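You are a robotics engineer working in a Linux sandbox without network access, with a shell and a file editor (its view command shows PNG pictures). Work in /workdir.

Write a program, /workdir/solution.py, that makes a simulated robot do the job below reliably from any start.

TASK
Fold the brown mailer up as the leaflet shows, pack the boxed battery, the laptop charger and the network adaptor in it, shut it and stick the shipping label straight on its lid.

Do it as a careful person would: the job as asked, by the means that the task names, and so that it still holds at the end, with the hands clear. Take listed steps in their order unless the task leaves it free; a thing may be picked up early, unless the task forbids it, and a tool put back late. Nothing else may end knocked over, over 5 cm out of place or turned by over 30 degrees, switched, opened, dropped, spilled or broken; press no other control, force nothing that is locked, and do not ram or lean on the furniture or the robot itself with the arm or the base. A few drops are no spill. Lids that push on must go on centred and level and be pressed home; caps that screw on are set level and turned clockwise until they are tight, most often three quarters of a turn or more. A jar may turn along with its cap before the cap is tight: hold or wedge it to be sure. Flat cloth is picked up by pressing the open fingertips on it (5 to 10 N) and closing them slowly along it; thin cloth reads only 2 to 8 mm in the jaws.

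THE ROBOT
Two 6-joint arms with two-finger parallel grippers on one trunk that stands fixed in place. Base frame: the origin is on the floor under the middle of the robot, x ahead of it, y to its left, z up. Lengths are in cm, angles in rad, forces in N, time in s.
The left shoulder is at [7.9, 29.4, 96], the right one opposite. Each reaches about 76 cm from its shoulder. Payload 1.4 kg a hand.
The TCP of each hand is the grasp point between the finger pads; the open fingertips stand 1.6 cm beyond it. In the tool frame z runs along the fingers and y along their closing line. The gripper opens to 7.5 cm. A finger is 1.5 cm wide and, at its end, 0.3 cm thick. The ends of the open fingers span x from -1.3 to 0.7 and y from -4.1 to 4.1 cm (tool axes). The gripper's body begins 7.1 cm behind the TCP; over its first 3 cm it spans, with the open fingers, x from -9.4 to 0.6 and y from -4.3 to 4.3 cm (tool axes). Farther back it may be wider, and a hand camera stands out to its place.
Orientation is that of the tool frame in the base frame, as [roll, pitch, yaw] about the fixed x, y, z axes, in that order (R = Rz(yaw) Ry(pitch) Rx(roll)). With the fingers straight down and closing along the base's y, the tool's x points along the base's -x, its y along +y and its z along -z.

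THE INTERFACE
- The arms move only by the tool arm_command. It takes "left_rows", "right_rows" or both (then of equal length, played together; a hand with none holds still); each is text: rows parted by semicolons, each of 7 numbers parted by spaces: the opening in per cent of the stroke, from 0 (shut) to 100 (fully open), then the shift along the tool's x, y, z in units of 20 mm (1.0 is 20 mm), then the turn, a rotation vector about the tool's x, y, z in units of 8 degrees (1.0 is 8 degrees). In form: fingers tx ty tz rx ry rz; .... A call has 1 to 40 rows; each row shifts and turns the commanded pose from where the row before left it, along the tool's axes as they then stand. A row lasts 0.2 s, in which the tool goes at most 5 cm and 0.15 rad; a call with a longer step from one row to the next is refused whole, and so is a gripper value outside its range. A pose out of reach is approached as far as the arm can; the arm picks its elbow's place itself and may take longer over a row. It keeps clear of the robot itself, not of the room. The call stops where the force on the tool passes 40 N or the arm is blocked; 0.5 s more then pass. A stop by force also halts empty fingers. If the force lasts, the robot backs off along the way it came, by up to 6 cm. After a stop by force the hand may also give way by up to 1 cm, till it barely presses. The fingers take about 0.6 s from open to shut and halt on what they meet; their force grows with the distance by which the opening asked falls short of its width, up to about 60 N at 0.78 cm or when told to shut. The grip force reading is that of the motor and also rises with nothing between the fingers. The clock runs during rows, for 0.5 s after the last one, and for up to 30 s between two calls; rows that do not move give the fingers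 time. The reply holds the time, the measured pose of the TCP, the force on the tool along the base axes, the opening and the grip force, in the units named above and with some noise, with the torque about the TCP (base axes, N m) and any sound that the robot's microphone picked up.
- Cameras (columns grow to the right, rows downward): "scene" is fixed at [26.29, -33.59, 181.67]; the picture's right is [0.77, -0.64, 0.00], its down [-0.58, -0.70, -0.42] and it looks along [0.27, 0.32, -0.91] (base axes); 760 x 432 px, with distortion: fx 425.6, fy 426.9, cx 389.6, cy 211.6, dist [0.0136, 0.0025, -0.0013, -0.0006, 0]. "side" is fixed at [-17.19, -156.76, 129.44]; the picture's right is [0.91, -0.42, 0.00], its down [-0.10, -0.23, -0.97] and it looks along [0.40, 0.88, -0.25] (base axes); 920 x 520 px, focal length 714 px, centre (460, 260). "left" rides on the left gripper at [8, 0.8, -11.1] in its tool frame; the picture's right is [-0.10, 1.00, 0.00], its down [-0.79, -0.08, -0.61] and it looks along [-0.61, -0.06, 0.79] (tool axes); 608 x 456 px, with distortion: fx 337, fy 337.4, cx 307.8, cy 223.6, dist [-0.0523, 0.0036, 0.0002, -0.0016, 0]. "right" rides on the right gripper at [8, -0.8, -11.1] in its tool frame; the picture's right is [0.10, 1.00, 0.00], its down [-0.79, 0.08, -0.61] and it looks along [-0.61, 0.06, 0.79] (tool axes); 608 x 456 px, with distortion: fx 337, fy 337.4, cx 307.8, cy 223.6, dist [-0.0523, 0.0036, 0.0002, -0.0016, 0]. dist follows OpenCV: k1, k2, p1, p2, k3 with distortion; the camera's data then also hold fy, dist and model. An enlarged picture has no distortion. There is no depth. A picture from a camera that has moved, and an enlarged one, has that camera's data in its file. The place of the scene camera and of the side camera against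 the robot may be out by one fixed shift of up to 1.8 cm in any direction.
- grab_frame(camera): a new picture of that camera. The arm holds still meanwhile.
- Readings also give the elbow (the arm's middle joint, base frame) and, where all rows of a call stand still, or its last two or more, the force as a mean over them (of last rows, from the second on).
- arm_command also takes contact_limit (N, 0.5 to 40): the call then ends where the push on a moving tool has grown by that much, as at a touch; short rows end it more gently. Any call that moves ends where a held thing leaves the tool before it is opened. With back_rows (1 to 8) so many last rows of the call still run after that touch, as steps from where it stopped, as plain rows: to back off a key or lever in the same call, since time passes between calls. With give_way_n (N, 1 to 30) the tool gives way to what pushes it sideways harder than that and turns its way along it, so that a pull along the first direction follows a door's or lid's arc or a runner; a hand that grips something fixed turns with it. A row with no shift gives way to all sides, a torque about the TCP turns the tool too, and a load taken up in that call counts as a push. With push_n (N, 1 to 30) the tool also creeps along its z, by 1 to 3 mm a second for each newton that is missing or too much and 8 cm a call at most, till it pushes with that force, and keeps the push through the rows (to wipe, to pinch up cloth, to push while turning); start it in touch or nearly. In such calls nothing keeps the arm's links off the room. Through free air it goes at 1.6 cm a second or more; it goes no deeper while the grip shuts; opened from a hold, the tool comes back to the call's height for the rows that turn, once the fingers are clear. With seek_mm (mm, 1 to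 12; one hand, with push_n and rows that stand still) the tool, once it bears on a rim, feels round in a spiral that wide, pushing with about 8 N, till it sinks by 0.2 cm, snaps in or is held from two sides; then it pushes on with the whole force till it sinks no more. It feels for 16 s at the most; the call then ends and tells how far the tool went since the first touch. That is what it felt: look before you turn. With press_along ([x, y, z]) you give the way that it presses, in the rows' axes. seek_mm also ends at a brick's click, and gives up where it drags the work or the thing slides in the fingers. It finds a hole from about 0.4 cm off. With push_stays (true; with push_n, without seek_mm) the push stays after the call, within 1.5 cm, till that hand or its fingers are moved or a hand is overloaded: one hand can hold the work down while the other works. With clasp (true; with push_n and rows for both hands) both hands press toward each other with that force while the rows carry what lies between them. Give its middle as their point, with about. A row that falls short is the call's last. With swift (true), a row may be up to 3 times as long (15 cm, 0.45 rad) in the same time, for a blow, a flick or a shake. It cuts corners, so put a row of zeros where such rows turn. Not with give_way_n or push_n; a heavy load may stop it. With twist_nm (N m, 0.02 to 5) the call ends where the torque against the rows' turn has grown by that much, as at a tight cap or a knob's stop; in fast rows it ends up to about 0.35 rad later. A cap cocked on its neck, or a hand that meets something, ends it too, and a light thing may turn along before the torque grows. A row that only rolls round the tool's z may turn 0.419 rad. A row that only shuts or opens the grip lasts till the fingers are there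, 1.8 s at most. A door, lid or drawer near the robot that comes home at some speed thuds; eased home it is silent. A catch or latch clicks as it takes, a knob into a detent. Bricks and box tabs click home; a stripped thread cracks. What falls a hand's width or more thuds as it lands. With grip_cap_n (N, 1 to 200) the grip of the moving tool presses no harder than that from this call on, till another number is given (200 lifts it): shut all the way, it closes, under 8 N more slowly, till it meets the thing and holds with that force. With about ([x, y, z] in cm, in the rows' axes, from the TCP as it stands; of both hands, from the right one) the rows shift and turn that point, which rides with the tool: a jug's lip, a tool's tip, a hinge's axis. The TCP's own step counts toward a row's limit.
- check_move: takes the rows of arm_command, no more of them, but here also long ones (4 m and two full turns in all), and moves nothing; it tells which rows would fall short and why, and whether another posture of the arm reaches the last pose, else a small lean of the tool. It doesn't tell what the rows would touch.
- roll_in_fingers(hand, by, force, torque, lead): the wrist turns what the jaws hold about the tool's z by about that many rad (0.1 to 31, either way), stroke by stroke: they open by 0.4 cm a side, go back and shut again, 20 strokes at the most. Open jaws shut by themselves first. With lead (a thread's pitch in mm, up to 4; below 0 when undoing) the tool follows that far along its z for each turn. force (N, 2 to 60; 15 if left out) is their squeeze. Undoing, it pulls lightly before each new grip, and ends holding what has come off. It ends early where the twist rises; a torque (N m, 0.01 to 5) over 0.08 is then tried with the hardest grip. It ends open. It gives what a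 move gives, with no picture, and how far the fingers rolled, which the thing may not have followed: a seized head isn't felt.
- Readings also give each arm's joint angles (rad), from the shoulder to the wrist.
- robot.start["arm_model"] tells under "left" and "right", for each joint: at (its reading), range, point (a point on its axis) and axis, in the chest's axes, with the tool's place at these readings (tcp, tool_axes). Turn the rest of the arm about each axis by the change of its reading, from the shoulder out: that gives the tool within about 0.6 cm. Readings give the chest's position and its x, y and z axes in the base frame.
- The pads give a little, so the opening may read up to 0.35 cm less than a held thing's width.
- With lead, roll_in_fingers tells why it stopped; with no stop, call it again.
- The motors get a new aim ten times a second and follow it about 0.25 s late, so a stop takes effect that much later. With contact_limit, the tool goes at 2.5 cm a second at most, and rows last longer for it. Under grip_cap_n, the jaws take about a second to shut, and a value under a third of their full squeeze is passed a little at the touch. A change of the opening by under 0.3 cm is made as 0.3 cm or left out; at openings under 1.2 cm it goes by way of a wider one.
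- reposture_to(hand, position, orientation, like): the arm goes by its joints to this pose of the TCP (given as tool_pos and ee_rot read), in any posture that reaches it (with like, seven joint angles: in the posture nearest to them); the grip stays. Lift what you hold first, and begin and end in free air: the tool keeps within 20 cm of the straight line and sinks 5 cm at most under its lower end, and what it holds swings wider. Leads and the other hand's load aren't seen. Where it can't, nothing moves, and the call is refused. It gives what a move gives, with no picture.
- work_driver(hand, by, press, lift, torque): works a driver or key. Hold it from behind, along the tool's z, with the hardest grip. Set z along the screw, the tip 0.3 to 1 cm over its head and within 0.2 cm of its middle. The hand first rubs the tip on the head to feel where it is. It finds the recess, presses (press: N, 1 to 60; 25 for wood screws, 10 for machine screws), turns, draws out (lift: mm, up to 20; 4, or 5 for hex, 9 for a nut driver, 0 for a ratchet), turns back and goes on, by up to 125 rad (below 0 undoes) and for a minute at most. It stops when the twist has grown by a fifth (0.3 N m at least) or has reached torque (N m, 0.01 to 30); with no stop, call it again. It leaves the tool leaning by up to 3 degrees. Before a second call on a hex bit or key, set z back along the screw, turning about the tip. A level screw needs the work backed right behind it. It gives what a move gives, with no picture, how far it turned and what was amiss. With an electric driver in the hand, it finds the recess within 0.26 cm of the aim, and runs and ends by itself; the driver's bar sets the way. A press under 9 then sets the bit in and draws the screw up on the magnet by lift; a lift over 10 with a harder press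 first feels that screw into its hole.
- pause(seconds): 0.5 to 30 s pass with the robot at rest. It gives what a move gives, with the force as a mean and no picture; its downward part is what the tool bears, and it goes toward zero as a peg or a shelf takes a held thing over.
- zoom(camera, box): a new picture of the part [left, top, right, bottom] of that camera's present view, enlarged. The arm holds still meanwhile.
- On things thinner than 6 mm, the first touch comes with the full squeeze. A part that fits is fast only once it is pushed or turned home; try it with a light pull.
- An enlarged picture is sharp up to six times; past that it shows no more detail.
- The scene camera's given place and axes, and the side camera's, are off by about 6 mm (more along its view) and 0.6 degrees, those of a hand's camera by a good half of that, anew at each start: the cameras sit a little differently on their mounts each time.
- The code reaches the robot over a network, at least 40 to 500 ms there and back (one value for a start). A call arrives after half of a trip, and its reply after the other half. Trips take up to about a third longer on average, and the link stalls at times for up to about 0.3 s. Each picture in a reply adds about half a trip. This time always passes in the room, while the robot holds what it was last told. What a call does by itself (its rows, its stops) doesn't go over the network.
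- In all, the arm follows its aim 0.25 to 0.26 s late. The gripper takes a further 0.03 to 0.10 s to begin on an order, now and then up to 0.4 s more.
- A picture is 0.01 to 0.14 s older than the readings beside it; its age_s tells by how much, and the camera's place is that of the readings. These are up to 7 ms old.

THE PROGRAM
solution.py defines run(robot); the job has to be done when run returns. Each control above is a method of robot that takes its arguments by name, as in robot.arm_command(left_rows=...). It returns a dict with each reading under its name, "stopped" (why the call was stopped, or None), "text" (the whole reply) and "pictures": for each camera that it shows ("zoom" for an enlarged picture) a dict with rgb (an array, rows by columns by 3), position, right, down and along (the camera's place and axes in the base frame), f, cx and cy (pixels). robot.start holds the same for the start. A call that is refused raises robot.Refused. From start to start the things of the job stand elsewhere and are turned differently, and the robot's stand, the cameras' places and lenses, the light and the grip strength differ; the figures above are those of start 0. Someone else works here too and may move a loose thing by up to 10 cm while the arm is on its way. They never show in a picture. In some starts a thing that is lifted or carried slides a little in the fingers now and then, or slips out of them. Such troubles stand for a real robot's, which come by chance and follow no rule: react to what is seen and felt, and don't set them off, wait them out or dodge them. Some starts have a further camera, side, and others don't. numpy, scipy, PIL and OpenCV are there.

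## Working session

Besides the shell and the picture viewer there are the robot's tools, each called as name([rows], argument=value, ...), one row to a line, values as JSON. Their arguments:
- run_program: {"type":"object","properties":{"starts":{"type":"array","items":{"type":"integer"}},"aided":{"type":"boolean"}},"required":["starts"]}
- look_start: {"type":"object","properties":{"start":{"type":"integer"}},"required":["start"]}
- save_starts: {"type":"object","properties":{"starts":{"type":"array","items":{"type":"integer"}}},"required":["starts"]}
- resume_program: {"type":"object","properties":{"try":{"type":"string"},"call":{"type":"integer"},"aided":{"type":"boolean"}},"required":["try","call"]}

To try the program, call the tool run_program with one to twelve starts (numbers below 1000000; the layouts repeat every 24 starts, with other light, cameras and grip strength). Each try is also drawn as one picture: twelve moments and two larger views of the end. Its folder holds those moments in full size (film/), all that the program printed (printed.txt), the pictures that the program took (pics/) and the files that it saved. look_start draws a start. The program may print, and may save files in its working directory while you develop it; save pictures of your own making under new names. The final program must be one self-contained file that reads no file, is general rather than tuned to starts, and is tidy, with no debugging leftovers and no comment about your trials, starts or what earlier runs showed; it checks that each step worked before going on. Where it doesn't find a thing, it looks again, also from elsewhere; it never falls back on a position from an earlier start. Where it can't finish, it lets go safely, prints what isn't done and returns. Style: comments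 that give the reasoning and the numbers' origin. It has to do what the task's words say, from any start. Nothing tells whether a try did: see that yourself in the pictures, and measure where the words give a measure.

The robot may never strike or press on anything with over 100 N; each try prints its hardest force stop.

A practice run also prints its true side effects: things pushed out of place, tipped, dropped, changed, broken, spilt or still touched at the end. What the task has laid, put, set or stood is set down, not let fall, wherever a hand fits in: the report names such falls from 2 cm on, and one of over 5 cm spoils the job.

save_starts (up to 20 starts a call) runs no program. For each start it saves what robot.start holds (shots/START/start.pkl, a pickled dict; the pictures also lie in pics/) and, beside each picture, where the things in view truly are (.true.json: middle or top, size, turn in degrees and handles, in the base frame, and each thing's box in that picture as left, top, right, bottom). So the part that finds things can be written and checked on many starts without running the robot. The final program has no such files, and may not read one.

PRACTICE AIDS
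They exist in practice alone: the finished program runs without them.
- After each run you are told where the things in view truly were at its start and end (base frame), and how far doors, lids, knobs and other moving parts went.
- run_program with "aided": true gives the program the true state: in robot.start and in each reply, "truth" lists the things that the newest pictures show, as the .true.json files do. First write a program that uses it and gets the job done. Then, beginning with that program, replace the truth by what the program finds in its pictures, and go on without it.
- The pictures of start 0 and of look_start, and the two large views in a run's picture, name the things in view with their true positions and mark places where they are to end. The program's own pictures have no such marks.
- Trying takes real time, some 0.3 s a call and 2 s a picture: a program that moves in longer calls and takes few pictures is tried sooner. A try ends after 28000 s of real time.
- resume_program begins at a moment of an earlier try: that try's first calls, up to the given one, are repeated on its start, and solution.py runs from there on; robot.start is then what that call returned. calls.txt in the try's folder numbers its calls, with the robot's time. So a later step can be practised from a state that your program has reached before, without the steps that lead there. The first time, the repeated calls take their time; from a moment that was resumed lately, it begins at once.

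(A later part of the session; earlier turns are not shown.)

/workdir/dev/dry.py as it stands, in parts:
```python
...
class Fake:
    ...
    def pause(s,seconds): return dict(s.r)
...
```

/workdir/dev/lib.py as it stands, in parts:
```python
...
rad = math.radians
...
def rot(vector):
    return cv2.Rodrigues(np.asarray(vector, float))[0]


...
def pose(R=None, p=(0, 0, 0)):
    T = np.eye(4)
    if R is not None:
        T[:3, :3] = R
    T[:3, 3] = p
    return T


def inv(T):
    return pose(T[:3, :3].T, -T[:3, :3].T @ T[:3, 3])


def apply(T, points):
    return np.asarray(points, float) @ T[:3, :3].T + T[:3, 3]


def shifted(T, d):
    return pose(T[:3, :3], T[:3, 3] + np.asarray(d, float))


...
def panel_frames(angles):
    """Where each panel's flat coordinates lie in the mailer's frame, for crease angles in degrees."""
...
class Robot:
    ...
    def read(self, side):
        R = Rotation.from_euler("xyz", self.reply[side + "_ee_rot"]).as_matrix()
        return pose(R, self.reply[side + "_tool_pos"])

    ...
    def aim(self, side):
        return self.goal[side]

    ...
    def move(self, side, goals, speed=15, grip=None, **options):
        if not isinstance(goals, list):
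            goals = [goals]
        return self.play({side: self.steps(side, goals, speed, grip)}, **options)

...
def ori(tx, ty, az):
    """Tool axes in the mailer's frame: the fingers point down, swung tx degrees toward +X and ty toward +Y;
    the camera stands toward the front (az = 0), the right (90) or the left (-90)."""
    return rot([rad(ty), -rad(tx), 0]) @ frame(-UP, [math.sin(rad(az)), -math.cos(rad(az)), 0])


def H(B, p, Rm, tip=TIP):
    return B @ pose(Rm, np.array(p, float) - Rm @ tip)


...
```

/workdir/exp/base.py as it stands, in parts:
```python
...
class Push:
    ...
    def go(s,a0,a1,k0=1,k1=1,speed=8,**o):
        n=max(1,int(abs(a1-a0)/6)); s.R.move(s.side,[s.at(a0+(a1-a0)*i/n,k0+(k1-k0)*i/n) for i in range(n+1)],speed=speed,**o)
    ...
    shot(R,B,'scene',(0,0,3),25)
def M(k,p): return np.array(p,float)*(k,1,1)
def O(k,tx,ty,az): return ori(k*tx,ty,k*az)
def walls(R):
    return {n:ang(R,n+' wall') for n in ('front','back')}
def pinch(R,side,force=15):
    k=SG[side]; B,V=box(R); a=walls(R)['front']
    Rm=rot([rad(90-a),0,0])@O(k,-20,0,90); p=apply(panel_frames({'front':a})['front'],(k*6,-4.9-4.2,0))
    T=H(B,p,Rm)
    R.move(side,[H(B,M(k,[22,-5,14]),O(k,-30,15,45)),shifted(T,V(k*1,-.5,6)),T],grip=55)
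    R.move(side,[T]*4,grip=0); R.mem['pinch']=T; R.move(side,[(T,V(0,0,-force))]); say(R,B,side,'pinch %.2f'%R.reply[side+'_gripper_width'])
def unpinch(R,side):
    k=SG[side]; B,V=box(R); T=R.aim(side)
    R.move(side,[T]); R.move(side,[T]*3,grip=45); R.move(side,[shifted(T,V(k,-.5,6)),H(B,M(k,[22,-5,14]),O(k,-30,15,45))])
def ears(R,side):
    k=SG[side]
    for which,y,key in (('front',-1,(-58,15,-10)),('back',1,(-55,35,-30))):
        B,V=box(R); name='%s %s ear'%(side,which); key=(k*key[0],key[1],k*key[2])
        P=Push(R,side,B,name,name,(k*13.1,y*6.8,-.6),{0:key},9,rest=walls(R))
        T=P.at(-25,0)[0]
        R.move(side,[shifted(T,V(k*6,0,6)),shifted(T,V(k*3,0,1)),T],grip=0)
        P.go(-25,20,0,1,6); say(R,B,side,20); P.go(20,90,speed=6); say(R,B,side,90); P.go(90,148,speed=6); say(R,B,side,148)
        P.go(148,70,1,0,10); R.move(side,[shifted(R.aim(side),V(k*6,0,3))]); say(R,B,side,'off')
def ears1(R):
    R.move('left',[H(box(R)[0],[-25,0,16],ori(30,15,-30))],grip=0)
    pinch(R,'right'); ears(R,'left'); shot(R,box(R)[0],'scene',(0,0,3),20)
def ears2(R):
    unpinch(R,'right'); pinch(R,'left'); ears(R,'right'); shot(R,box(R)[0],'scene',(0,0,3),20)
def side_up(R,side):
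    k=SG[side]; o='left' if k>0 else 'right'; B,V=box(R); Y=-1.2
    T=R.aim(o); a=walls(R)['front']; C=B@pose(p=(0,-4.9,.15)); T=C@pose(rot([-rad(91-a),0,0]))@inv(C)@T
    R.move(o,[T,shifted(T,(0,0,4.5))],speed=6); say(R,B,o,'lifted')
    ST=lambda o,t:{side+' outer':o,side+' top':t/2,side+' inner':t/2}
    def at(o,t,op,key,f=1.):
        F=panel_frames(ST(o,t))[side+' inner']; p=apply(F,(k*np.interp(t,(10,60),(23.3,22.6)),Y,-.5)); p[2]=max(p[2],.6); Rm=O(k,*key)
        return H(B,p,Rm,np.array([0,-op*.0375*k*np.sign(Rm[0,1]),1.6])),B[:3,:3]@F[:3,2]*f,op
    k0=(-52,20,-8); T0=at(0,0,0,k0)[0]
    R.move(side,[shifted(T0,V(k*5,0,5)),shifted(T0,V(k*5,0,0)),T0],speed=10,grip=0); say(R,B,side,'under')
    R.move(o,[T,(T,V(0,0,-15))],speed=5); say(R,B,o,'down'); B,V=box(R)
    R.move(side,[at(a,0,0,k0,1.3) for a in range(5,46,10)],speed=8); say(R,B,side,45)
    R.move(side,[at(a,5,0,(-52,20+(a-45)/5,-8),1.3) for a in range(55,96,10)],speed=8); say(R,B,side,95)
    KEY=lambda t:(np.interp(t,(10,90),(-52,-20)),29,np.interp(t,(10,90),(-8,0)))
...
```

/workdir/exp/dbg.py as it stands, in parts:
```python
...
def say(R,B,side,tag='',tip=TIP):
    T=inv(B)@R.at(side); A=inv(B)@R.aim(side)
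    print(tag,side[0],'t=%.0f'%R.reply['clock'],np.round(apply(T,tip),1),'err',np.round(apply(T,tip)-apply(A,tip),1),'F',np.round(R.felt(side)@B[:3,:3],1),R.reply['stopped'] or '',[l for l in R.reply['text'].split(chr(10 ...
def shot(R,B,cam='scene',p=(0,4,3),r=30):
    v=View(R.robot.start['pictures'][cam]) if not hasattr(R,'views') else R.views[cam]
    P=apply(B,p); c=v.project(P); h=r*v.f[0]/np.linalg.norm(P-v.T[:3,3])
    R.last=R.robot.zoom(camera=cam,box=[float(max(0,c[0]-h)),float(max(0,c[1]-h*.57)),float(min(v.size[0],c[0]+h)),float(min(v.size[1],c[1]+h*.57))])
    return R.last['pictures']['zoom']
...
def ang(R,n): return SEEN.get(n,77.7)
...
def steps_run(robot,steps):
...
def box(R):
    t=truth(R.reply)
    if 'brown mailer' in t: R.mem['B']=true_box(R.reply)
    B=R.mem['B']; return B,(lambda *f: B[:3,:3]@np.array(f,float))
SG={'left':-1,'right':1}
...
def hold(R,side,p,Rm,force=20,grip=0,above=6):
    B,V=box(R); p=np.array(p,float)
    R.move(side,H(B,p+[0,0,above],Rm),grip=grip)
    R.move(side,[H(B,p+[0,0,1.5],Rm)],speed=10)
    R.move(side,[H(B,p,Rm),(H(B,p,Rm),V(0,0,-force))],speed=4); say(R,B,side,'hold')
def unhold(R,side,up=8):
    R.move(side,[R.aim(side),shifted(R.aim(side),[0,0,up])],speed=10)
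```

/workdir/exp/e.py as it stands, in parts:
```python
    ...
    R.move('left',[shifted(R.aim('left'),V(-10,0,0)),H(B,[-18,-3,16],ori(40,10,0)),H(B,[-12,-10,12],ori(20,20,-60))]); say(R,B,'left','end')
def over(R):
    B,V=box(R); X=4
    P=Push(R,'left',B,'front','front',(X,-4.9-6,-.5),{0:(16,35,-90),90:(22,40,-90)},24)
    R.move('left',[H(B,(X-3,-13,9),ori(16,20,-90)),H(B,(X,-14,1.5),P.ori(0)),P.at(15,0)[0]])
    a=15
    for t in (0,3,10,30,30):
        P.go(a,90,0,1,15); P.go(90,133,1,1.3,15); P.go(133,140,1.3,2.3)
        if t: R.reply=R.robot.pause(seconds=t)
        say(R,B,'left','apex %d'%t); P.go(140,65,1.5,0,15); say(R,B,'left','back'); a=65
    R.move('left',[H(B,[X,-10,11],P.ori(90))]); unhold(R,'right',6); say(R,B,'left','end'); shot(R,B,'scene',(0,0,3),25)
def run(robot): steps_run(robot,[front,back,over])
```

```bash
cd /workdir; dev/log
```

```text
== over
apex 0 l t=118 [3.8 -0.8 4.3] err [-0.2 -0.1 -0.1] F [0.5 6.9 -8.] | 42.0 1.2 74.1 -90.0 0 | bw=74 fw=137 lfe=-2 rfe=-2
back l t=122 [4.1 -7.9 5.6] err [0.1 -0.1 0.2] F [0.3 1. -1.3] | 42.0 1.2 74.2 -90.0 0 | bw=74 fw=73
apex 3 l t=131 [3.6 0. 5.] err [-0.4 0.7 0.6] F [0.8 5.5 -8.] | 42.0 1.2 74.1 -90.0 0 | bw=74 fw=138 lfe=-5 rfe=-5
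back l t=134 [4. -7.9 5.3] err [-0. 0. -0.] F [-0.3 -0.4 0.5] | 42.0 1.2 74.2 -90.0 0 | bw=74 fw=81
apex 10 l t=150 [3.4 0. 4.9] err [-0.6 0.6 0.5] F [1. 5.4 -8.] | 42.0 1.2 74.1 -90.0 0 | bw=74 fw=139 lfe=-5 rfe=-5
back l t=153 [4.1 -7.8 5.5] err [0.1 0.1 0.2] F [0. 0.1 -0.2] | 42.0 1.2 74.1 -90.0 0 | bw=74 fw=82
apex 30 l t=189 [3.5 0.2 4.8] err [-0.5 0.8 0.4] F [0.4 4. -6.6] | 42.0 1.2 74.1 -90.0 0 | bw=74 fw=140 lfe=-7 rfe=-7
back l t=193 [4.1 -7.8 5.6] err [0.1 0.1 0.2] F [-0. 0.2 -0.5] | 42.0 1.2 74.1 -90.0 0 | bw=74 fw=83
apex 30 l t=228 [3.6 0.2 5.] err [-0.4 0.8 0.6] F [0.5 4.5 -7.3] | 42.0 1.2 74.1 -90.0 0 | bw=74 fw=139 lfe=-6 rfe=-6
back l t=232 [4.1 -7.8 5.6] err [0.1 0.1 0.2] F [-0. 0.1 -0.4] | 42.0 1.2 74.2 -90.0 0 | bw=74 fw=83
end l t=236 [4.1 -10.2 10.9] err [0.1 -0.2 -0.1] F [0.2 0.7 -0.4] | 42.0 1.2 74.1 -90.0 0 | bw=74 fw=83
```

```bash
cd /workdir; python3 - <<'E'
s=open('exp/base.py').read()
s=s[:s.index("def over(R):")]+'''def M(k,p): return np.array(p,float)*(k,1,1)
def O(k,tx,ty,az): return ori(k*tx,ty,k*az)
def wait(R,t): R.reply=R.robot.pause(seconds=t)
def wg(R,side): return 'w%.2f g%.0f'%(R.reply[side+'_gripper_width'],R.reply[side+'_grip_force'])
def other(side): return 'left' if side=='right' else 'right'
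def walls(R):
    return {n:ang(R,n+' wall') for n in ('front','back')}
def lidpush(R,side,B):
    k=SG[side]; return Push(R,side,B,'back','flap',(k*8.7,24.5,-.9),{a:(-k*x,y,-k*z) for a,(x,y,z) in {12:(42,34,15),60:(62,22,15),100:(55,5,15)}.items()},28,tip=np.array([.3,0,-1.2]))
def back(R):
    B,V=box(R)
    unhold(R,'right',3); hold(R,'right',[7,0.5,.3],ori(-35,8,80),20,above=3); B,V=box(R)
    P=lidpush(R,'left',B); T=P.at(9,0)[0]
    R.move('left',[H(B,[-16,-5,14],ori(30,30,0)),shifted(T,V(-6,-2,7)),shifted(T,V(-5,0,0))])
    R.move('left',[T],speed=4)
    P.go(9,30,0,1,10); P.go(30,70,1,1,12); say(R,B,'left',70,P.tip)
    P.go(70,35,1,0,15)
    R.move('right',[R.aim('right'),shifted(R.aim('right'),V(3,0,3))])
    B,V=box(R); hold(R,'right',[20.5,0,.3],ori(-40,0,90),25,100,above=3); B,V=box(R); P.B=B
    P.go(35,90,0,1,15); P.go(90,105,speed=15)
    def at(a,l,n,x,y,key,Mo,mu=0):
        F=panel_frames({'back':a,'lid':l})[n]; return H(B,apply(F,(x,y,-.5)),ori(*key)),B[:3,:3]@(F[:3,2]-mu*F[:3,1])*Mo/(y-4.9)
    R.move('left',[at(*w) for w in ((104,10,'flap',-6.5,23.5,(42,-8,15),30),(112,8,'lid',-6,19.5,(37,-12,15),30,.4),(122,4,'lid',-5,15,(33,-12,15),30,.4),(131,0,'back',-3,11.6,(28,-12,15),30,.4),(138,0,'back',-3,11.4,(28,-8,15),50),(144,0,'back',-3,11.4,(28,-4,15),90))],speed=8)
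    wait(R,4); say(R,B,'left','apex')
    R.move('left',[at(130,0,'back',-3,11.4,(28,-8,15),20),at(112,0,'lid',-5,15,(33,-12,15),10),at(95,0,'flap',-6.5,23.5,(42,-8,15),3),at(78,0,'flap',-8,23.5,(55,0,15),0)],speed=12); say(R,B,'left','back')
    R.move('left',[shifted(R.aim('left'),V(-10,0,0)),H(B,[-18,-3,16],ori(40,10,0)),H(B,[-12,-10,12],ori(20,20,-60))])
def over(R):
    B,V=box(R); X=4
    P=Push(R,'left',B,'front','front',(X,-4.9-6,-.5),{0:(16,35,-90),90:(22,40,-90)},24)
    R.move('left',[H(B,(X-3,-13,9),ori(16,20,-90)),H(B,(X,-14,1.5),P.ori(0)),P.at(15,0)[0]])
    P.go(15,90,0,1,12); P.go(90,133,1,1.3,12); P.go(133,143,1.3,3.3); wait(R,4); say(R,B,'left','apex')
    P.go(143,70,2,0,15); say(R,B,'left','back')
    R.move('left',[H(B,[X,-10,11],P.ori(90)),park(B,-1)]); unhold(R,'right',6)
def park(B,k): return H(B,M(k,[22,-5,14]),O(k,-30,15,45))
def pinch(R,side,force=15):
    k=SG[side]; B,V=box(R); a=walls(R)['front']
    Rm=rot([rad(90-a),0,0])@O(k,-20,0,90); p=apply(panel_frames({'front':a})['front'],(k*6,-4.9-4.2,0))
    T=H(B,p,Rm)
    R.move(side,[park(B,k),shifted(T,V(k*1,-.5,6)),T],grip=55)
    R.move(side,[T]*4,grip=0,grip_cap_n=200)
    C=B@pose(p=(0,-4.9,.15)); T=C@pose(rot([-rad(88-a),0,0]))@inv(C)@T
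    R.move(side,[(T,V(0,0,-force))]); say(R,B,side,'pinch '+wg(R,side))
def unpinch(R,side):
    k=SG[side]; B,V=box(R); T=R.aim(side)
    R.move(side,[T]); R.move(side,[T]*3,grip=45); R.move(side,[shifted(T,V(k,-.5,6)),park(B,k)])
def ears(R,side):
    k=SG[side]
    for which,y,key in (('front',-1,(-58,15,-10)),('back',1,(-55,35,-30))):
        B,V=box(R); name='%s %s ear'%(side,which); key=(k*key[0],key[1],k*key[2]); w=walls(R)
        P=Push(R,side,B,name,name,(k*13.1,y*6.8,-.6),{0:key},9,rest=w)
        T=P.at(-25,0)[0]
        R.move(side,[shifted(T,V(k*6,0,6)),shifted(T,V(k*3,0,1)),T],grip=0)
        P.go(-25,20,0,1,6); P.go(20,90,speed=6)
        if y>0: P.rest={**w,'back':70}
        P.go(90,138,speed=6); wait(R,3); say(R,B,side,138)
        P.go(138,70,1,0,10); R.move(side,[shifted(R.aim(side),V(k*6,0,3))]); say(R,B,side,'off')
def ears1(R): pinch(R,'right'); ears(R,'left')
def ears2(R): unpinch(R,'right'); pinch(R,'left'); ears(R,'right')
def upright(R,side):
    k=SG[side]; B,V=box(R); P=lidpush(R,side,B); T=P.at(52,0)[0]
    R.move(side,[H(B,M(k,(20,0,16)),O(k,-45,15,-10)),shifted(T,V(k*9,0,0)),T],grip=0); P.go(52,98,0,.6,15); say(R,B,side,'upright',P.tip); P.go(98,72,.5,0,15)
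    R.move(side,[shifted(R.aim(side),V(k*10,0,0)),H(B,M(k,(26,-1,12)),O(k,-52,20,-8))]); say(R,B,side,'rest')
def side_up(R,side):
    k=SG[side]; o=other(side); B,V=box(R); T=R.aim(o)
    R.move(o,[T,shifted(T,(0,0,4.5))],speed=6); say(R,B,o,'lifted')
    ST=lambda o,t:{side+' outer':o,side+' top':t/2,side+' inner':t/2}
    def at(o,t,op,key,f=1.,Y=-1.2):
        F=panel_frames(ST(o,t))[side+' inner']; p=apply(F,(k*np.interp(t,(10,60),(23.3,22.6)),Y,-.5)); p[2]=max(p[2],.6); Rm=O(k,*key)
        return H(B,p,Rm,np.array([0,-op*.0375*k*np.sign(Rm[0,1]),1.6])),B[:3,:3]@F[:3,2]*f,op
    k0=(-52,20,-8); T0=at(0,0,0,k0)[0]
    R.move(side,[shifted(T0,V(k*5,0,5)),shifted(T0,V(k*5,0,0)),T0],speed=10,grip=0)
    R.move(o,[T,(T,V(0,0,-15))],speed=5); B,V=box(R)
    R.move(side,[at(a,0,0,k0,1.3) for a in range(5,46,10)]+[at(a,5,0,(-52,20+(a-45)/4,-8),1.3,-1.2+(a-45)/25) for a in range(55,96,10)],speed=8); say(R,B,side,95)
    KEY=lambda t:(np.interp(t,(10,90),(-52,-20)),np.interp(t,(10,90),(33,38)),np.interp(t,(10,90),(-8,0)))
    R.move(side,[at(90,t,min(100,(t-10)*2.5),KEY(t),2.5,np.interp(t,(10,90),(.8,2))) for t in range(10,101,10)],speed=6); say(R,B,side,'t100',np.array([0,3.75,1.6]))
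def roll(R,side):
    k=SG[side]; B,V=box(R); Y=2.5
    def at(phi,r,F,w=None,tx=0):
        X=9.63-r*np.cos(rad(phi))-.15*np.sin(rad(phi)); z=7.45-r*np.sin(rad(phi))+.15*np.cos(rad(phi)); w=10.47-X if w is None else w
        Rm=O(k,tx,40,0); return H(B,(k*X,Y,z),Rm,np.array([0,-w/2*k*np.sign(Rm[0,1]),1.6])),V(k*F[0],0,F[1]),w/.075
    R.move(side,[at(15,4.5,(0,-3),6,-10),at(25,4.4,(-1,-4),5)]+[at(*a) for a in ((45,4.6,(-2,-4)),(58,5.2,(-2,-4)),(70,6.2,(-1,-6)))],speed=3); say(R,B,side,wg(R,side))
    T=at(90,6,(0,0))[0]
    R.move(side,[at(80,6.1,(0,-10))]); say(R,B,side,wg(R,side))
    R.move(side,[(T,V(0,0,-10))]*6,grip=0,grip_cap_n=20); say(R,B,side,'shut '+wg(R,side))
    R.move(side,[(T,V(0,0,-15))]*4,grip=20); say(R,B,side,'20 '+wg(R,side))
    R.move(side,[T]*3,grip=40,grip_cap_n=200); say(R,B,side,'40 '+wg(R,side))
    R.move(side,[shifted(T,T[:3,2]*-9),park(B,k)]); say(R,B,side,'away')
def up1(R): upright(R,'right'); side_up(R,'right')
def roll1(R): roll(R,'right')
def up2(R): unpinch(R,'left'); pinch(R,'right'); side_up(R,'left')
def roll2(R): roll(R,'left'); unpinch(R,'right'); B,V=box(R); shot(R,B,'scene',(0,0,5),20); say(R,B,'right','end')
'''
open('exp/base.py','w').write(s)
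open('exp/e.py','w').write("def run(robot): steps_run(robot,[front,back,over,ears1,ears2,up1,roll1,up2,roll2])\n")
E
POSE="42 1.2 -90" dev/b 29:front
```

```text
resume 029_start4 call 27
      1 !! tight left 0.02 [ 0.1   1.1   0.66  1.51  0.95 -0.09]
```

resume_program(try="029_start4", call=27, aided=true)

```text
start 4: the program ran to its end; ended at 322 s after 100 calls; force stops 0; side effects: none; picture: runs/046_start4/film.png
truly, at the start (base frame, cm): brown mailer middle [45.3, 2.2, 74.1], turned -81.0 degrees; boxed battery middle [56.8, 41.1, 74.8], turned -91.0 degrees; brown mailer inside top [45.7, 2.2, 74.3], turned -81.0 degrees; laptop charger middle [33.1, 35.3, 75.1], turned 85.0 degrees; network adaptor middle [58.2, -16.3, 74.8], turned 33.0 degrees; shipping label middle [58.4, -30.0, 81.5], turned -102.0 degrees; brown mailer left front ear middle [35.1, 12.9, 74.1], turned to -0.0 degrees (shut 90.0, open 0.0); brown mailer left inner wall middle [42.0, 23.8, 74.1], turned to 0.0 degrees (shut 90.0, open 0.0); brown mailer left wall top middle [42.6, 19.9, 74.1], turned to 0.0 degrees (shut 90.0, open 0.0); brown mailer left outer wall middle [43.2, 16.0, 74.1], turned to -0.0 degrees (shut 90.0, open 0.0); brown mailer left back ear middle [51.7, 15.4, 74.1], turned to 0.0 degrees (shut 90.0, open 0.0); brown mailer front wall middle [36.8, 0.9, 74.1], turned to -0.0 degrees (shut 90.0, open 0.0); brown mailer left lid wing middle [60.1, 16.4, 74.1], turned to 0.0 degrees (shut 90.0, open 0.0); brown mailer back wall middle [53.7, 3.4, 74.1], turned to -0.0 degrees (shut 90.0, open 0.0); brown mailer right inner wall middle [48.5, -19.5, 74.1], turned to 0.0 degrees (shut 90.0, open 0.0); brown mailer right front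 ear middle [38.8, -11.1, 74.1], turned to -0.0 degrees (shut 90.0, open 0.0)
truly, at the end (base frame, cm): brown mailer middle [41.5, 1.1, 74.1], turned -91.0 degrees; boxed battery middle [56.8, 41.1, 74.8], turned -91.0 degrees; brown mailer inside top [41.9, 1.1, 74.3], turned -91.0 degrees; laptop charger middle [33.1, 35.3, 75.1], turned 85.0 degrees; network adaptor middle [58.2, -16.3, 74.8], turned 33.0 degrees; shipping label middle [58.4, -30.0, 81.5], turned -102.0 degrees; brown mailer left wall top middle [41.9, 15.9, 80.1], turned to 52.8 degrees (shut 90.0, open 0.0); brown mailer right wall top middle [41.1, -14.0, 80.0], turned to 51.6 degrees (shut 90.0, open 0.0); brown mailer right inner wall middle [41.2, -10.8, 82.1], turned to 49.0 degrees (shut 90.0, open 0.0); brown mailer left inner wall middle [41.8, 12.7, 82.1], turned to 48.3 degrees (shut 90.0, open 0.0); brown mailer left outer wall middle [41.9, 13.7, 77.0], turned to 50.5 degrees (shut 90.0, open 0.0); brown mailer right outer wall middle [41.2, -11.7, 76.9], turned to 49.3 degrees (shut 90.0, open 0.0); brown mailer left front ear middle [38.5, 11.3, 77.9], turned to 86.7 degrees (shut 90.0, open 0.0); brown mailer right front ear middle [38.0, -9.0, 77.9], turned to 86.9 degrees (shut 90.0, open 0.0); brown mailer right lid wing middle [49.9, -11.0, 85.5], turned to 0.1 degrees (shut 90.0, open 0.0); brown mailer left lid wing middle [50.5, 12.7, 85.5], turned to 0.0 degrees (shut 90.0, open 0.0)
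truly, parts that move: brown mailer left front ear turns from 90 (shut) to 0 (open) degrees: -0 at the start, -8.3 to 151 on the way, 86.7 at the end; brown mailer left inner wall turns from 90 (shut) to 0 (open) degrees: 0 at the start, 0 to 84.5 on the way, 48.3 at the end; brown mailer left wall top turns from 90 (shut) to 0 (open) degrees: 0 at the start, 0 to 94.6 on the way, 52.8 at the end; brown mailer left outer wall turns from 90 (shut) to 0 (open) degrees: -0 at the start, -0 to 90.3 on the way, 50.5 at the end; brown mailer left back ear turns from 90 (shut) to 0 (open) degrees: 0 at the start, -29.6 to 133.3 on the way, 89 at the end; brown mailer front wall turns from 90 (shut) to 0 (open) degrees: -0 at the start, -0 to 140.5 on the way, 82.1 at the end; brown mailer left lid wing turns from 90 (shut) to 0 (open) degrees: 0 at the start, 0 to 0 on the way, 0 at the end; brown mailer back wall turns from 90 (shut) to 0 (open) degrees: -0 at the start, -0 to 149.1 on the way, 71.4 at the end
```

```bash
cd /workdir; dev/log
```

```text
== back
hold r t=67 [7.4 -0. 0.1] err [0.4 -0.5 -0.2] F [-1. 0.5 -20.7] | 42.1 1.4 74.1 -89.0 0 | bw=13 fw=44
70 l t=80 [-9.1 12.6 17.5] err [-0.4 0.2 -0.7] F [0.3 -1.7 1.4] | 42.1 1.4 74.1 -89.0 0 | bw=61 fw=44 l=9
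hold r t=90 [21. -0.3 0.1] err [0.5 -0.3 -0.2] F [-0.9 0.2 -25.4] | 42.1 1.2 74.2 -90.0 0 | bw~31 fw~44 l=2
apex l t=102 [-4.2 -1.8 4.1] err [-1.2 -1.7 -0.3] F [2.9 -6.7 -12.5] | 42.0 1.2 74.2 -90.0 0 | bw=149 fw=44 lbe=-30 l=5 rbe=-30
back l t=106 [-7.9 9.2 18.5] err [0.1 -0. 0.2] F [0.1 0.3 -0.1] | 42.0 1.2 74.2 -90.0 0 | bw~85 fw~44 lbe=-12 rbe=-12
!! tight left 0.01 [0.1 1.11 0.65 1.52 0.95 -0.1]
== over
apex l t=125 [3.7 -0.4 4.1] err [-0.3 0.1 -0.] F [0.4 8.1 -11.] | 42.1 1.2 74.1 -90.0 0 | bw=85 fw=140 lbe~-12 lfe=-8 rbe=-12 rfe=-8
back l t=128 [4.1 -7.2 5.7] err [0.1 0.2 0.1] F [-0.5 -1.1 1.1] | 42.1 1.2 74.2 -90.0 0 | bw=85 fw=82 lbe~-12 rbe=-12
== ears1
pinch w0.24 g52 r t=142 [6.2 -5.2 4.4] err [0.2 -0.2 0.1] F [-0.5 0.2 -16.] | 42.1 1.2 74.1 -90.0 0 | bw=84 fw=88 lbe~-12 rbe=-12
138 l t=157 [-7.7 -3.1 2.2] err [0.3 -0.6 0.1] F [0.9 -1.1 -0.1] | 42.1 1.2 74.2 -90.0 0 | bw=84 fw=88 lbe=-12 lfe=151 rbe=-12
off l t=161 [-17.7 -2.5 4.9] err [-0.1 -0.2 -0.3] F [0.4 0.6 0.3] | 42.1 1.2 74.2 -90.0 0 | bw=84 fw=88 lbe=-12 lfe=87 rbe=-12
138 l t=175 [-8.1 3.6 3.2] err [-0. 0.5 0.4] F [1.8 1.3 -0.8] | 42.1 1.2 74.1 -90.0 0 | bw=62 fw=88 lbe=133 lfe=87 rbe~-12
off l t=179 [-17.6 2.8 5.7] err [-0. -0.2 -0.2] F [0.5 0.6 0.2] | 42.1 1.2 74.2 -90.0 0 | bw~63 fw=88 lbe=76 lfe=87 rbe=-12
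== ears2
pinch w0.24 g50 l t=194 [-6. -5.3 4.4] err [0. -0.2 0.1] F [0.1 0.2 -15.6] | 42.2 1.2 74.1 -90.0 0 | bw=63 fw=88 lbe=76 lfe=87 rbe~-12
138 r t=209 [7.9 -3.1 2.2] err [-0.2 -0.7 0.1] F [-1.6 -1.1 -0.4] | 42.2 1.2 74.2 -90.0 0 | bw=63 fw=88 lbe=76 lfe=87 rbe=-12 rfe=151
off r t=213 [17.6 -2.4 4.8] err [-0. -0.2 -0.4] F [0.9 0. 1.] | 42.2 1.2 74.2 -90.0 0 | bw=63 fw=88 lbe=76 lfe=87 rbe=-12 rfe=87
138 r t=227 [8.3 3.5 3.] err [0.3 0.4 0.2] F [-3.2 1.9 -1.4] | 42.2 1.2 74.1 -90.0 0 | bw=67 fw=88 lbe=76 lfe=87 rbe=126 rfe=87
off r t=231 [17.7 2.8 5.6] err [0.1 -0.1 -0.3] F [-0.3 0.4 0.5] | 42.2 1.2 74.2 -90.0 0 | bw~67 fw=88 lbe=76 lfe=87 rbe=72 rfe=87
== up1
upright r t=237 [8.8 3.8 19.5] err [0.1 0.7 -0.2] F [0.5 -2.4 0.3] | 42.2 1.2 74.2 -90.0 0 | bw=93 fw=88 lbe=76 lfe=87 l=4 rbe~72 rfe~87 tf=-6
rest r t=241 [26.1 -0.9 12.] err [0.1 0.1 -0.] F [-0.7 0.6 -0.5] | 42.2 1.2 74.2 -90.0 0 | bw=86 fw=88 lbe=76 lfe=87 rbe~72 rfe~87
lifted l t=244 [-6.2 -5.4 8.5] err [-0.2 -0.3 -0.4] F [-0.2 0. 1.6] | 41.6 1.5 76.2 -91.0 22 | bw=78 fw=66 lbe=76 lfe=87 rbe~72 rfe=87
95 r t=254 [9.1 0.6 13.5] err [-0.1 -0.2 0.3] F [-2.9 1.3 -1.5] | 41.8 1.7 74.1 -91.0 0 | bw~73 fw=89 lbe=76 lfe=87 rbe=89 rfe=89 riw=7 row=89 rwt=8
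t100 r t=258 [5.7 1.4 7.2] err [0.3 -0.6 -0.4] F [-0.2 1.4 -3.4] | 41.8 1.7 74.1 -91.0 0 | bw~73 fw=89 lbe=76 lfe=87 rbe=88 rfe=89 riw=14 row=85 rwt=89
== roll1
!! hands 1.8
w3.12 g1 r t=262 [9.1 1.9 1.5] err [0.2 -0.6 -0.1] F [-1.5 2.1 -8.] | 41.8 1.7 74.1 -91.0 0 | bw=72 fw=89 lbe=76 lfe=87 rbe=90 rfe=89 riw=68 row=89 rwt=94
w2.19 g22 r t=263 [9.5 1.8 1.5] err [0. -0.7 0.] F [-0.4 3.5 -13.9] | 41.8 1.7 74.2 -91.0 0 | bw=72 fw=89 lbe=76 lfe=87 rbe=89 rfe=89 riw=84 row=89 rwt=84
shut w2.13 g17 r t=265 [9.6 1.8 1.5] err [-0.4 -0.7 0.1] F [-0.1 3.5 -13.8] | 41.8 1.7 74.2 -91.0 1 | bw=72 fw=89 lbe=76 lfe=87 rbe=89 rfe=89 riw=86 row=89 rwt=83
20 w2.10 g16 r t=266 [9.7 1.6 1.4] err [-0.3 -0.9 -0.1] F [-0. 3.4 -18.6] | 41.8 1.7 74.2 -91.0 0 | bw=72 fw=89 lbe=76 lfe=87 rbe=89 rfe=89 riw=86 row=89 rwt=82
40 w3.03 g0 r t=269 [9.6 2.6 2.] err [-0.4 0.1 0.5] F [-0. 1.7 -2.9] | 41.8 1.7 74.2 -91.0 0 | bw=72 fw=89 lbe=76 lfe=87 rbe=89 rfe=89 riw=84 row=89 rwt=81
away r t=272 [22.1 -5.1 14.1] err [0.1 -0.1 0.1] F [-0.6 0.2 -1.] | 41.8 1.7 74.2 -91.0 0 | bw=72 fw=89 lbe=76 lfe=87 rbe~89 rfe~89 riw=49 row~89 rwt=52
== up2
pinch w0.24 g52 r t=284 [6.3 -5.1 4.4] err [0.3 -0. 0.1] F [-0.6 0.1 -15.9] | 42.0 1.6 74.1 -91.0 0 | bw=72 fw=88 lbe~76 lfe~87 rbe=72 rfe=87 riw=49 row=50 rwt=52
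lifted r t=286 [6.3 -5.2 8.4] err [0.3 -0.1 -0.4] F [0.1 -0.3 1.7] | 41.4 1.4 76.1 -91.0 22 | bw=72 fw=67 lbe~76 lfe=87 rbe=72 rfe=87 riw=49 row=50 rwt=52
95 l t=298 [-8.9 0.9 13.3] err [0.3 0.1 0.2] F [0.1 -0.1 0.1] | 41.5 1.1 74.1 -91.0 0 | bw~72 fw=89 lbe~76 lfe~87 liw=7 low=90 lwt=9 rbe=72 rfe=87 riw=49 row=49 rwt=52
t100 l t=302 [-12.6 2.2 4.7] err [-0.1 -0.7 -0.5] F [-0.6 0.5 -1.9] | 41.5 1.1 74.1 -91.0 0 | bw~72 fw=89 lbe=88 lfe=89 liw=14 low=86 lwt=91 rbe~72 rfe=87 riw=49 row=49 rwt~52
== roll2
!! hands 1.9
w2.97 g2 l t=306 [-9. 1.9 1.8] err [-0.1 -0.6 0.1] F [1.5 3.2 -9.9] | 41.5 1.1 74.1 -91.0 0 | bw~72 fw=89 lbe=92 lfe=90 liw=67 low=90 lwt=95 rbe~72 rfe=87 riw=49 row=49 rwt=52
w2.28 g24 l t=307 [-9.3 1.9 1.7] err [0.1 -0.6 0.3] F [0.5 4.7 -16.1] | 41.5 1.1 74.2 -91.0 0 | bw~72 fw=89 lbe=89 lfe=89 liw=83 low=90 lwt=84 rbe~72 rfe=87 riw=49 row=49 rwt=52
shut w2.22 g16 l t=309 [-9.6 1.9 1.7] err [0.4 -0.6 0.3] F [0.2 4.7 -15.8] | 41.5 1.1 74.2 -91.0 0 | bw~72 fw=89 lbe=89 lfe=89 liw=84 low=89 lwt=84 rbe~72 rfe=87 riw=49 row=49 rwt=52
20 w2.16 g20 l t=311 [-9.6 1.8 1.6] err [0.4 -0.7 0.2] F [0.2 4.7 -20.8] | 41.5 1.1 74.2 -91.0 0 | bw~72 fw=89 lbe=89 lfe=89 liw=84 low=89 lwt=84 rbe~72 rfe=87 riw=49 row=49 rwt=52
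40 w2.97 g0 l t=313 [-9.4 2.6 2.2] err [0.6 0.1 0.7] F [-0.1 2.9 -4.7] | 41.5 1.1 74.1 -91.0 0 | bw~72 fw=89 lbe=89 lfe=89 liw=82 low=89 lwt=81 rbe~72 rfe=87 riw=49 row=49 rwt=52
away l t=316 [-21.8 -5. 14.1] err [0.2 -0. 0.1] F [-0.2 -0.1 -0.] | 41.5 1.1 74.2 -91.0 0 | bw=71 fw=89 lbe~89 lfe~89 liw=48 low~89 lwt=53 rbe=72 rfe=87 riw=49 row=49 rwt=52
end r t=322 [22.2 -4.8 13.8] err [0.2 0.2 -0.2] F [0.4 -0.7 1.6] | 41.5 1.1 74.1 -91.0 0 | bw~71 fw~82 lbe~89 lfe=87 liw=48 low=50 lwt=53 rbe~72 rfe=87 riw=49 row=49 rwt=52
```

```bash
cd /workdir; python3 - <<'E'
s=open('exp/base.py').read()
a=s.index("def upright(R,side)")
s=s[:a]+'''def upright(R,side):
    k=SG[side]; B,V=box(R); P=lidpush(R,side,B); T=P.at(52,0)[0]
    R.move(side,[H(B,M(k,(25,2,19)),O(k,-50,15,-10)),shifted(T,V(k*9,0,0)),T],grip=0); P.go(52,96,0,.6,15); say(R,B,side,'upright',P.tip); P.go(96,72,.5,0,15)
    R.move(side,[shifted(R.aim(side),V(k*10,0,0)),H(B,M(k,(26,0,16)),O(k,-52,20,-8))]); say(R,B,side,'rest')
def wallat(B,side,o,t,op,key,f=1.,Y=-1.2):
    k=SG[side]; F=panel_frames({side+' outer':o,side+' top':t/2,side+' inner':t/2})[side+' inner']; p=apply(F,(k*np.interp(t,(10,60),(23.3,22.6)),Y,-.5)); p[2]=max(p[2],.5); Rm=O(k,*key)
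    return H(B,p,Rm,np.array([0,-op*.0375*k*np.sign(Rm[0,1]),1.6])),B[:3,:3]@F[:3,2]*f,op
def side_up(R,side):
    k=SG[side]; o=other(side); B,V=box(R); T=R.aim(o); k0=(-52,20,-8); T0=wallat(B,side,0,0,0,k0,Y=-2)[0]
    R.move(side,[shifted(T0,V(k*5,0,5)),shifted(T0,V(k*5,0,0))],grip=0)
    R.move(o,[T,shifted(T,(0,0,3.8))],speed=6); say(R,B,o,'lifted')
    R.move(side,[T0],speed=10)
    R.move(o,[T,(T,V(0,0,-15))],speed=5); B,V=box(R)
    R.move(side,[wallat(B,side,a,0,0,k0,1.3,-2) for a in range(5,96,10)],speed=8); wait(R,2); say(R,B,side,95)
    R.move(side,[wallat(B,side,a,0,0,k0,0,-2) for a in range(85,34,-10)],speed=15); R.move(side,[H(B,M(k,(27,-2,12)),O(k,*k0))]); say(R,B,side,'off')
def roll(R,side):
    k=SG[side]; B,V=box(R); Y=2.5
    R.move(side,[wallat(B,side,a,0,0,(-52,28,-8),0,.8) for a in (30,40)]+[wallat(B,side,a,5,0,(-52,28+(a-45)/10,-8),1.3,.8) for a in range(55,96,10)],speed=10); say(R,B,side,95)
    KEY=lambda t:(np.interp(t,(10,90),(-52,-20)),np.interp(t,(10,90),(33,38)),np.interp(t,(10,90),(-8,0)))
    R.move(side,[wallat(B,side,90,t,min(100,(t-10)*2.5),KEY(t),2.5,np.interp(t,(10,90),(.8,2))) for t in range(10,101,10)],speed=6); say(R,B,side,'t100',np.array([0,3.75,1.6]))
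    def at(phi,r,F,w=None,tx=0):
        X=9.63-r*np.cos(rad(phi))-.15*np.sin(rad(phi)); z=7.45-r*np.sin(rad(phi))+.15*np.cos(rad(phi)); w=10.47-X if w is None else w
        Rm=O(k,tx,40,0); return H(B,(k*X,Y,z),Rm,np.array([0,-w/2*k*np.sign(Rm[0,1]),1.6])),V(k*F[0],0,F[1]),w/.075
    R.move(side,[at(15,4.5,(0,-3),6,-10),at(25,4.4,(-1,-4),5)]+[at(*a) for a in ((45,4.6,(-2,-4)),(58,5.,(-2,-3)),(70,5.,(-1,-2)),(80,4.9,(0,0)))],speed=3); say(R,B,side,wg(R,side))
    T=at(90,4.9,(0,0))[0]
    R.move(side,[T]*6,grip=0,grip_cap_n=25); say(R,B,side,'shut '+wg(R,side))
    T=at(90,6,(0,0))[0]
    R.move(side,[(T,V(0,0,-20))]*6,grip=0,grip_cap_n=6); say(R,B,side,'press '+wg(R,side))
    R.move(side,[(T,V(0,0,-20))]*4,grip=20); say(R,B,side,'20 '+wg(R,side))
    R.move(side,[T]*3,grip=40,grip_cap_n=200); say(R,B,side,'40 '+wg(R,side))
    R.move(side,[shifted(T,T[:3,2]*-9),park(B,k)]); say(R,B,side,'away')
def up1(R): side_up(R,'right')
def up2(R): unpinch(R,'left'); pinch(R,'right'); side_up(R,'left'); upright(R,'left')
def roll1(R): roll(R,'left')
def roll2(R): unpinch(R,'right'); pinch(R,'left'); roll(R,'right'); unpinch(R,'left'); B,V=box(R); shot(R,B,'scene',(0,0,5),20); say(R,B,'right','end')
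'''
s=s.replace("def park(B,k): return H(B,M(k,[22,-5,14]),O(k,-30,15,45))","def park(B,k): return H(B,M(k,[22,-5,16]),O(k,-30,15,45))")
open('exp/base.py','w').write(s)
open('exp/e.py','w').write("def run(robot): steps_run(robot,[ears2,up1,up2,roll1,roll2])\n")
E
POSE="42 1.2 -90" dev/b 46:ears2
```

```text
resume 046_start4 call 91
```

resume_program(try="046_start4", call=91, aided=true)

```text
start 4: the program ran to its end; ended at 360 s after 53 calls; force stops 1, the hardest at 73 N; side effects: none; picture: runs/047_start4/film.png
truly, at the start (base frame, cm): brown mailer middle [45.3, 2.2, 74.1], turned -81.0 degrees; boxed battery middle [56.8, 41.1, 74.8], turned -91.0 degrees; brown mailer inside top [45.7, 2.2, 74.3], turned -81.0 degrees; laptop charger middle [33.1, 35.3, 75.1], turned 85.0 degrees; network adaptor middle [58.2, -16.3, 74.8], turned 33.0 degrees; shipping label middle [58.4, -30.0, 81.5], turned -102.0 degrees; brown mailer left front ear middle [35.1, 12.9, 74.1], turned to -0.0 degrees (shut 90.0, open 0.0); brown mailer left inner wall middle [42.0, 23.8, 74.1], turned to 0.0 degrees (shut 90.0, open 0.0); brown mailer left wall top middle [42.6, 19.9, 74.1], turned to 0.0 degrees (shut 90.0, open 0.0); brown mailer left outer wall middle [43.2, 16.0, 74.1], turned to -0.0 degrees (shut 90.0, open 0.0); brown mailer left back ear middle [51.7, 15.4, 74.1], turned to 0.0 degrees (shut 90.0, open 0.0); brown mailer front wall middle [36.8, 0.9, 74.1], turned to -0.0 degrees (shut 90.0, open 0.0); brown mailer left lid wing middle [60.1, 16.4, 74.1], turned to 0.0 degrees (shut 90.0, open 0.0); brown mailer back wall middle [53.7, 3.4, 74.1], turned to -0.0 degrees (shut 90.0, open 0.0); brown mailer right inner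 wall middle [48.5, -19.5, 74.1], turned to 0.0 degrees (shut 90.0, open 0.0); brown mailer right front ear middle [38.8, -11.1, 74.1], turned to -0.0 degrees (shut 90.0, open 0.0)
truly, at the end (base frame, cm): brown mailer middle [40.5, 1.1, 74.1], turned -91.0 degrees; boxed battery middle [56.8, 41.1, 74.8], turned -91.0 degrees; brown mailer inside top [40.9, 1.0, 74.3], turned -91.0 degrees; laptop charger middle [33.1, 35.3, 75.1], turned 85.0 degrees; network adaptor middle [58.2, -16.3, 74.8], turned 33.0 degrees; shipping label middle [58.4, -30.0, 81.5], turned -102.0 degrees; brown mailer right inner wall middle [40.0, -19.1, 80.2], turned to 0.1 degrees (shut 90.0, open 0.0); brown mailer right wall top middle [40.1, -15.8, 78.2], turned to 0.0 degrees (shut 90.0, open 0.0); brown mailer left lid wing middle [45.8, 12.8, 86.1], turned to 0.0 degrees (shut 90.0, open 0.0); brown mailer right lid wing middle [45.3, -10.9, 86.1], turned to -0.9 degrees (shut 90.0, open 0.0); brown mailer left wall top middle [40.8, 11.1, 81.5], turned to 82.4 degrees (shut 90.0, open 0.0); brown mailer left front ear middle [38.1, 11.1, 77.6], turned to 89.4 degrees (shut 90.0, open 0.0); brown mailer right outer wall middle [40.2, -12.4, 76.1], turned to 31.6 degrees (shut 90.0, open 0.0); brown mailer left outer wall middle [40.8, 11.4, 77.8], turned to 89.7 degrees (shut 90.0, open 0.0); brown mailer right front ear middle [37.5, -9.1, 77.6], turned to 84.1 degrees (shut 90.0, open 0.0); brown mailer left inner wall middle [40.8, 10.7, 78.0], turned to 97.0 degrees (shut 90.0, open 0.0)
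truly, parts that move: brown mailer left front ear turns from 90 (shut) to 0 (open) degrees: -0 at the start, -8.3 to 151 on the way, 89.4 at the end; brown mailer left inner wall turns from 90 (shut) to 0 (open) degrees: 0 at the start, 0 to 110.4 on the way, 97 at the end; brown mailer left wall top turns from 90 (shut) to 0 (open) degrees: 0 at the start, 0 to 87.5 on the way, 82.4 at the end; brown mailer left outer wall turns from 90 (shut) to 0 (open) degrees: -0 at the start, -0.2 to 90.3 on the way, 89.7 at the end; brown mailer left back ear turns from 90 (shut) to 0 (open) degrees: 0 at the start, -29.6 to 133.3 on the way, 89.4 at the end; brown mailer front wall turns from 90 (shut) to 0 (open) degrees: -0 at the start, -0 to 140.5 on the way, 90.4 at the end; brown mailer left lid wing turns from 90 (shut) to 0 (open) degrees: 0 at the start, 0 to 0 on the way, 0 at the end; brown mailer back wall turns from 90 (shut) to 0 (open) degrees: -0 at the start, -0 to 149.1 on the way, 90.1 at the end
```

```bash
cd /workdir; dev/log | sed 's/[lr][bf]e[=~][0-9]* //g'
```

```text
== up1
lifted l t=235 [-6. -5.3 7.9] err [-0. -0.1 -0.2] F [-0.2 0. 1.] | 41.8 1.3 75.8 -90.0 20 | bw=67 fw=70 rfe=87
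95 r t=246 [9.7 -2.2 13.1] err [0. -0.2 0.] F [-1.8 0.6 -0.8] | 42.0 1.6 74.2 -90.0 0 | bw~68 fw=89 riw=7 row=88 rwt=7
off r t=250 [26.9 -2.3 11.6] err [-0.1 -0.3 -0.4] F [1.2 -0.1 1.3] | 42.0 1.6 74.2 -90.0 0 | bw=68 fw=89 row~44
== up2
pinch w0.24 g52 r t=264 [6.4 -5.2 4.3] err [0.4 -0.2 -0.1] F [-0.4 -0. -15.2] | 42.0 1.5 74.1 -90.0 0 | bw=68 fw=88 row=44
lifted r t=269 [6.1 -5.1 7.6] err [0.1 -0.1 -0.5] F [0.5 -0.4 2.4] | 41.7 1.5 75.7 -90.0 18 | bw=68 fw=70 row=44
95 l t=280 [-9.4 -2.1 13.2] err [0.2 -0.1 0.1] F [-0.1 -0.2 0.] | 41.8 1.1 74.2 -91.0 0 | bw~68 fw=89 liw=6 low=89 lwt=7 row=44
off l t=283 [-26.8 -2.1 11.8] err [0.2 -0.1 -0.2] F [-0.9 -0.3 0.9] | 41.8 1.1 74.2 -91.0 0 | bw=68 fw=89 low~45 row=44
upright l t=289 [-8.7 4.1 19.7] err [-0. 0.3 -0.] F [-0.6 -1.6 -0.2] | 41.8 1.1 74.3 -91.0 2 | bw=89 fw=90 low~45 l=4 row=33 tf=-2
rest l t=293 [-25.8 0.3 15.8] err [0.2 0.3 -0.2] F [-1.6 -1.2 1.] | 41.8 1.1 74.2 -91.0 0 | bw=84 fw=89 low~45 row=33
== roll1
95 l t=297 [-9.1 0.8 13.2] err [0.1 -0. 0.1] F [0.8 0.1 -0.2] | 41.8 1.1 74.2 -91.0 0 | bw~80 fw=89 liw=7 low=90 lwt=8 row=34
t100 l t=301 [-12.6 2.1 4.9] err [-0.1 -0.7 -0.4] F [0.2 1.8 -3.7] | 41.8 1.1 74.1 -91.0 0 | bw~80 fw=89 liw=14 low=87 lwt=88 row=34
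 (left the tool) stopped in row 11 (left hand): the held 
w1.95 g8 l t=307 [-9.6 2.8 3.4] err [-0. 0.3 0.8] F [1. 2.8 -4.9] | 41.8 1.1 74.1 -91.0 0 | bw~81 fw=88 liw=86 low=90 lwt=81 row=34
shut w0.87 g34 l t=309 [-9.9 2.7 3.4] err [0.1 0.2 0.8] F [1. 3.6 -5.9] | 41.8 1.1 74.1 -91.0 0 | bw~81 fw=88 liw=110 low=90 lwt=70 row=34
press w0.87 g33 l t=312 [-10.5 2. 2.5] err [-0.6 -0.5 1.] F [1.7 7.7 -32.1] | 41.8 1.1 74.1 -91.0 0 | bw~81 fw=88 liw=110 low=90 lwt=70 row=34
 SOUND 124 ['heard: click']
20 w1.47 g0 l t=313 [-10. 2.6 2.2] err [0. 0. 0.] F [0. 0. 0.] stopped in row 1 (left hand): the force on the tool passed its limit at 73 N (the readings are from after the stop); the commanded pose is now the measured o
40 w2.97 g1 l t=314 [-9.7 2.4 2.] err [0.2 -0.1 0.5] F [0.4 3.6 -5.2] | 41.9 1.1 74.2 -91.0 0 | bw~86 fw=88 liw=97 low=90 lwt=82 row=29
away l t=317 [-22.3 -5.7 15.5] err [-0.3 -0.7 -0.5] F [1. 1.6 0.6] | 41.7 1.2 74.2 -90.0 0 | bw=86 fw=89 liw~97 low~90 lwt~82 row=29
== roll2
pinch w0.21 g52 l t=328 [-6.5 -6.2 3.8] err [-0.5 -1.1 -0.5] F [0. 0.6 -14.1] | 40.5 1.1 74.2 -91.0 0 | bw=87 fw=91 liw=97 low=90 lwt=82 row~29
95 r t=333 [9. 0.4 13.1] err [-0.2 -0.4 0.] F [-1.4 0.9 -0.3] | 40.5 1.1 74.2 -91.0 0 | bw~87 fw=90 liw=97 low=90 lwt=82 row~29
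t100 r t=338 [6.8 0.7 5.9] err [1.3 -1.3 -1.8] F [-1.1 1. -1.4] | 40.5 1.1 74.2 -91.0 0 | bw~87 fw=90 liw=97 low=90 lwt=82 row=27
w1.86 g0 r t=341 [9.8 1.9 2.1] err [0.3 -0.6 -0.5] F [-0.2 0.4 0.7] | 40.5 1.1 74.2 -91.0 0 | bw~89 fw=90 liw=97 low=90 lwt=82 row=34
shut w0.24 g27 r t=343 [10.2 2. 2.1] err [0.3 -0.5 -0.5] F [-0.1 -0.3 1.4] | 40.5 1.1 74.2 -91.0 0 | bw~88 fw=90 liw=97 low=90 lwt=82 row=34
press w0.30 g7 r t=347 [10.6 1.1 0.6] err [0.6 -1.4 -0.8] F [-0. 1.6 -21.] | 40.5 1.1 74.1 -91.0 0 | bw~91 fw=90 liw=97 low=90 lwt=82 row=34
20 w1.47 g0 r t=348 [10.1 1.1 0.6] err [0.1 -1.4 -0.9] F [0.6 1.6 -20.3] | 40.5 1.1 74.2 -91.0 0 | bw~91 fw=90 liw=97 low=90 lwt=82 row=34
40 w2.97 g0 r t=351 [9.9 2.1 1.4] err [-0.1 -0.4 -0.1] F [0.2 0.8 -0.7] | 40.5 1.1 74.2 -91.0 0 | bw~90 fw=90 liw=97 low=90 lwt=82 row=31
away r t=354 [22.1 -5.2 15.9] err [0.1 -0.2 -0.1] F [-0.5 0.2 0.2] | 40.5 1.1 74.2 -91.0 0 | bw=90 fw=90 liw=97 low=90 lwt=82 row~31
end r t=360 [22.1 -5.2 15.9] err [0.1 -0.2 -0.1] F [-0.5 0.2 0.2] | 40.5 1.1 74.1 -91.0 0 | bw~90 fw~91 liw=97 low=90 lwt=82 row=32
```

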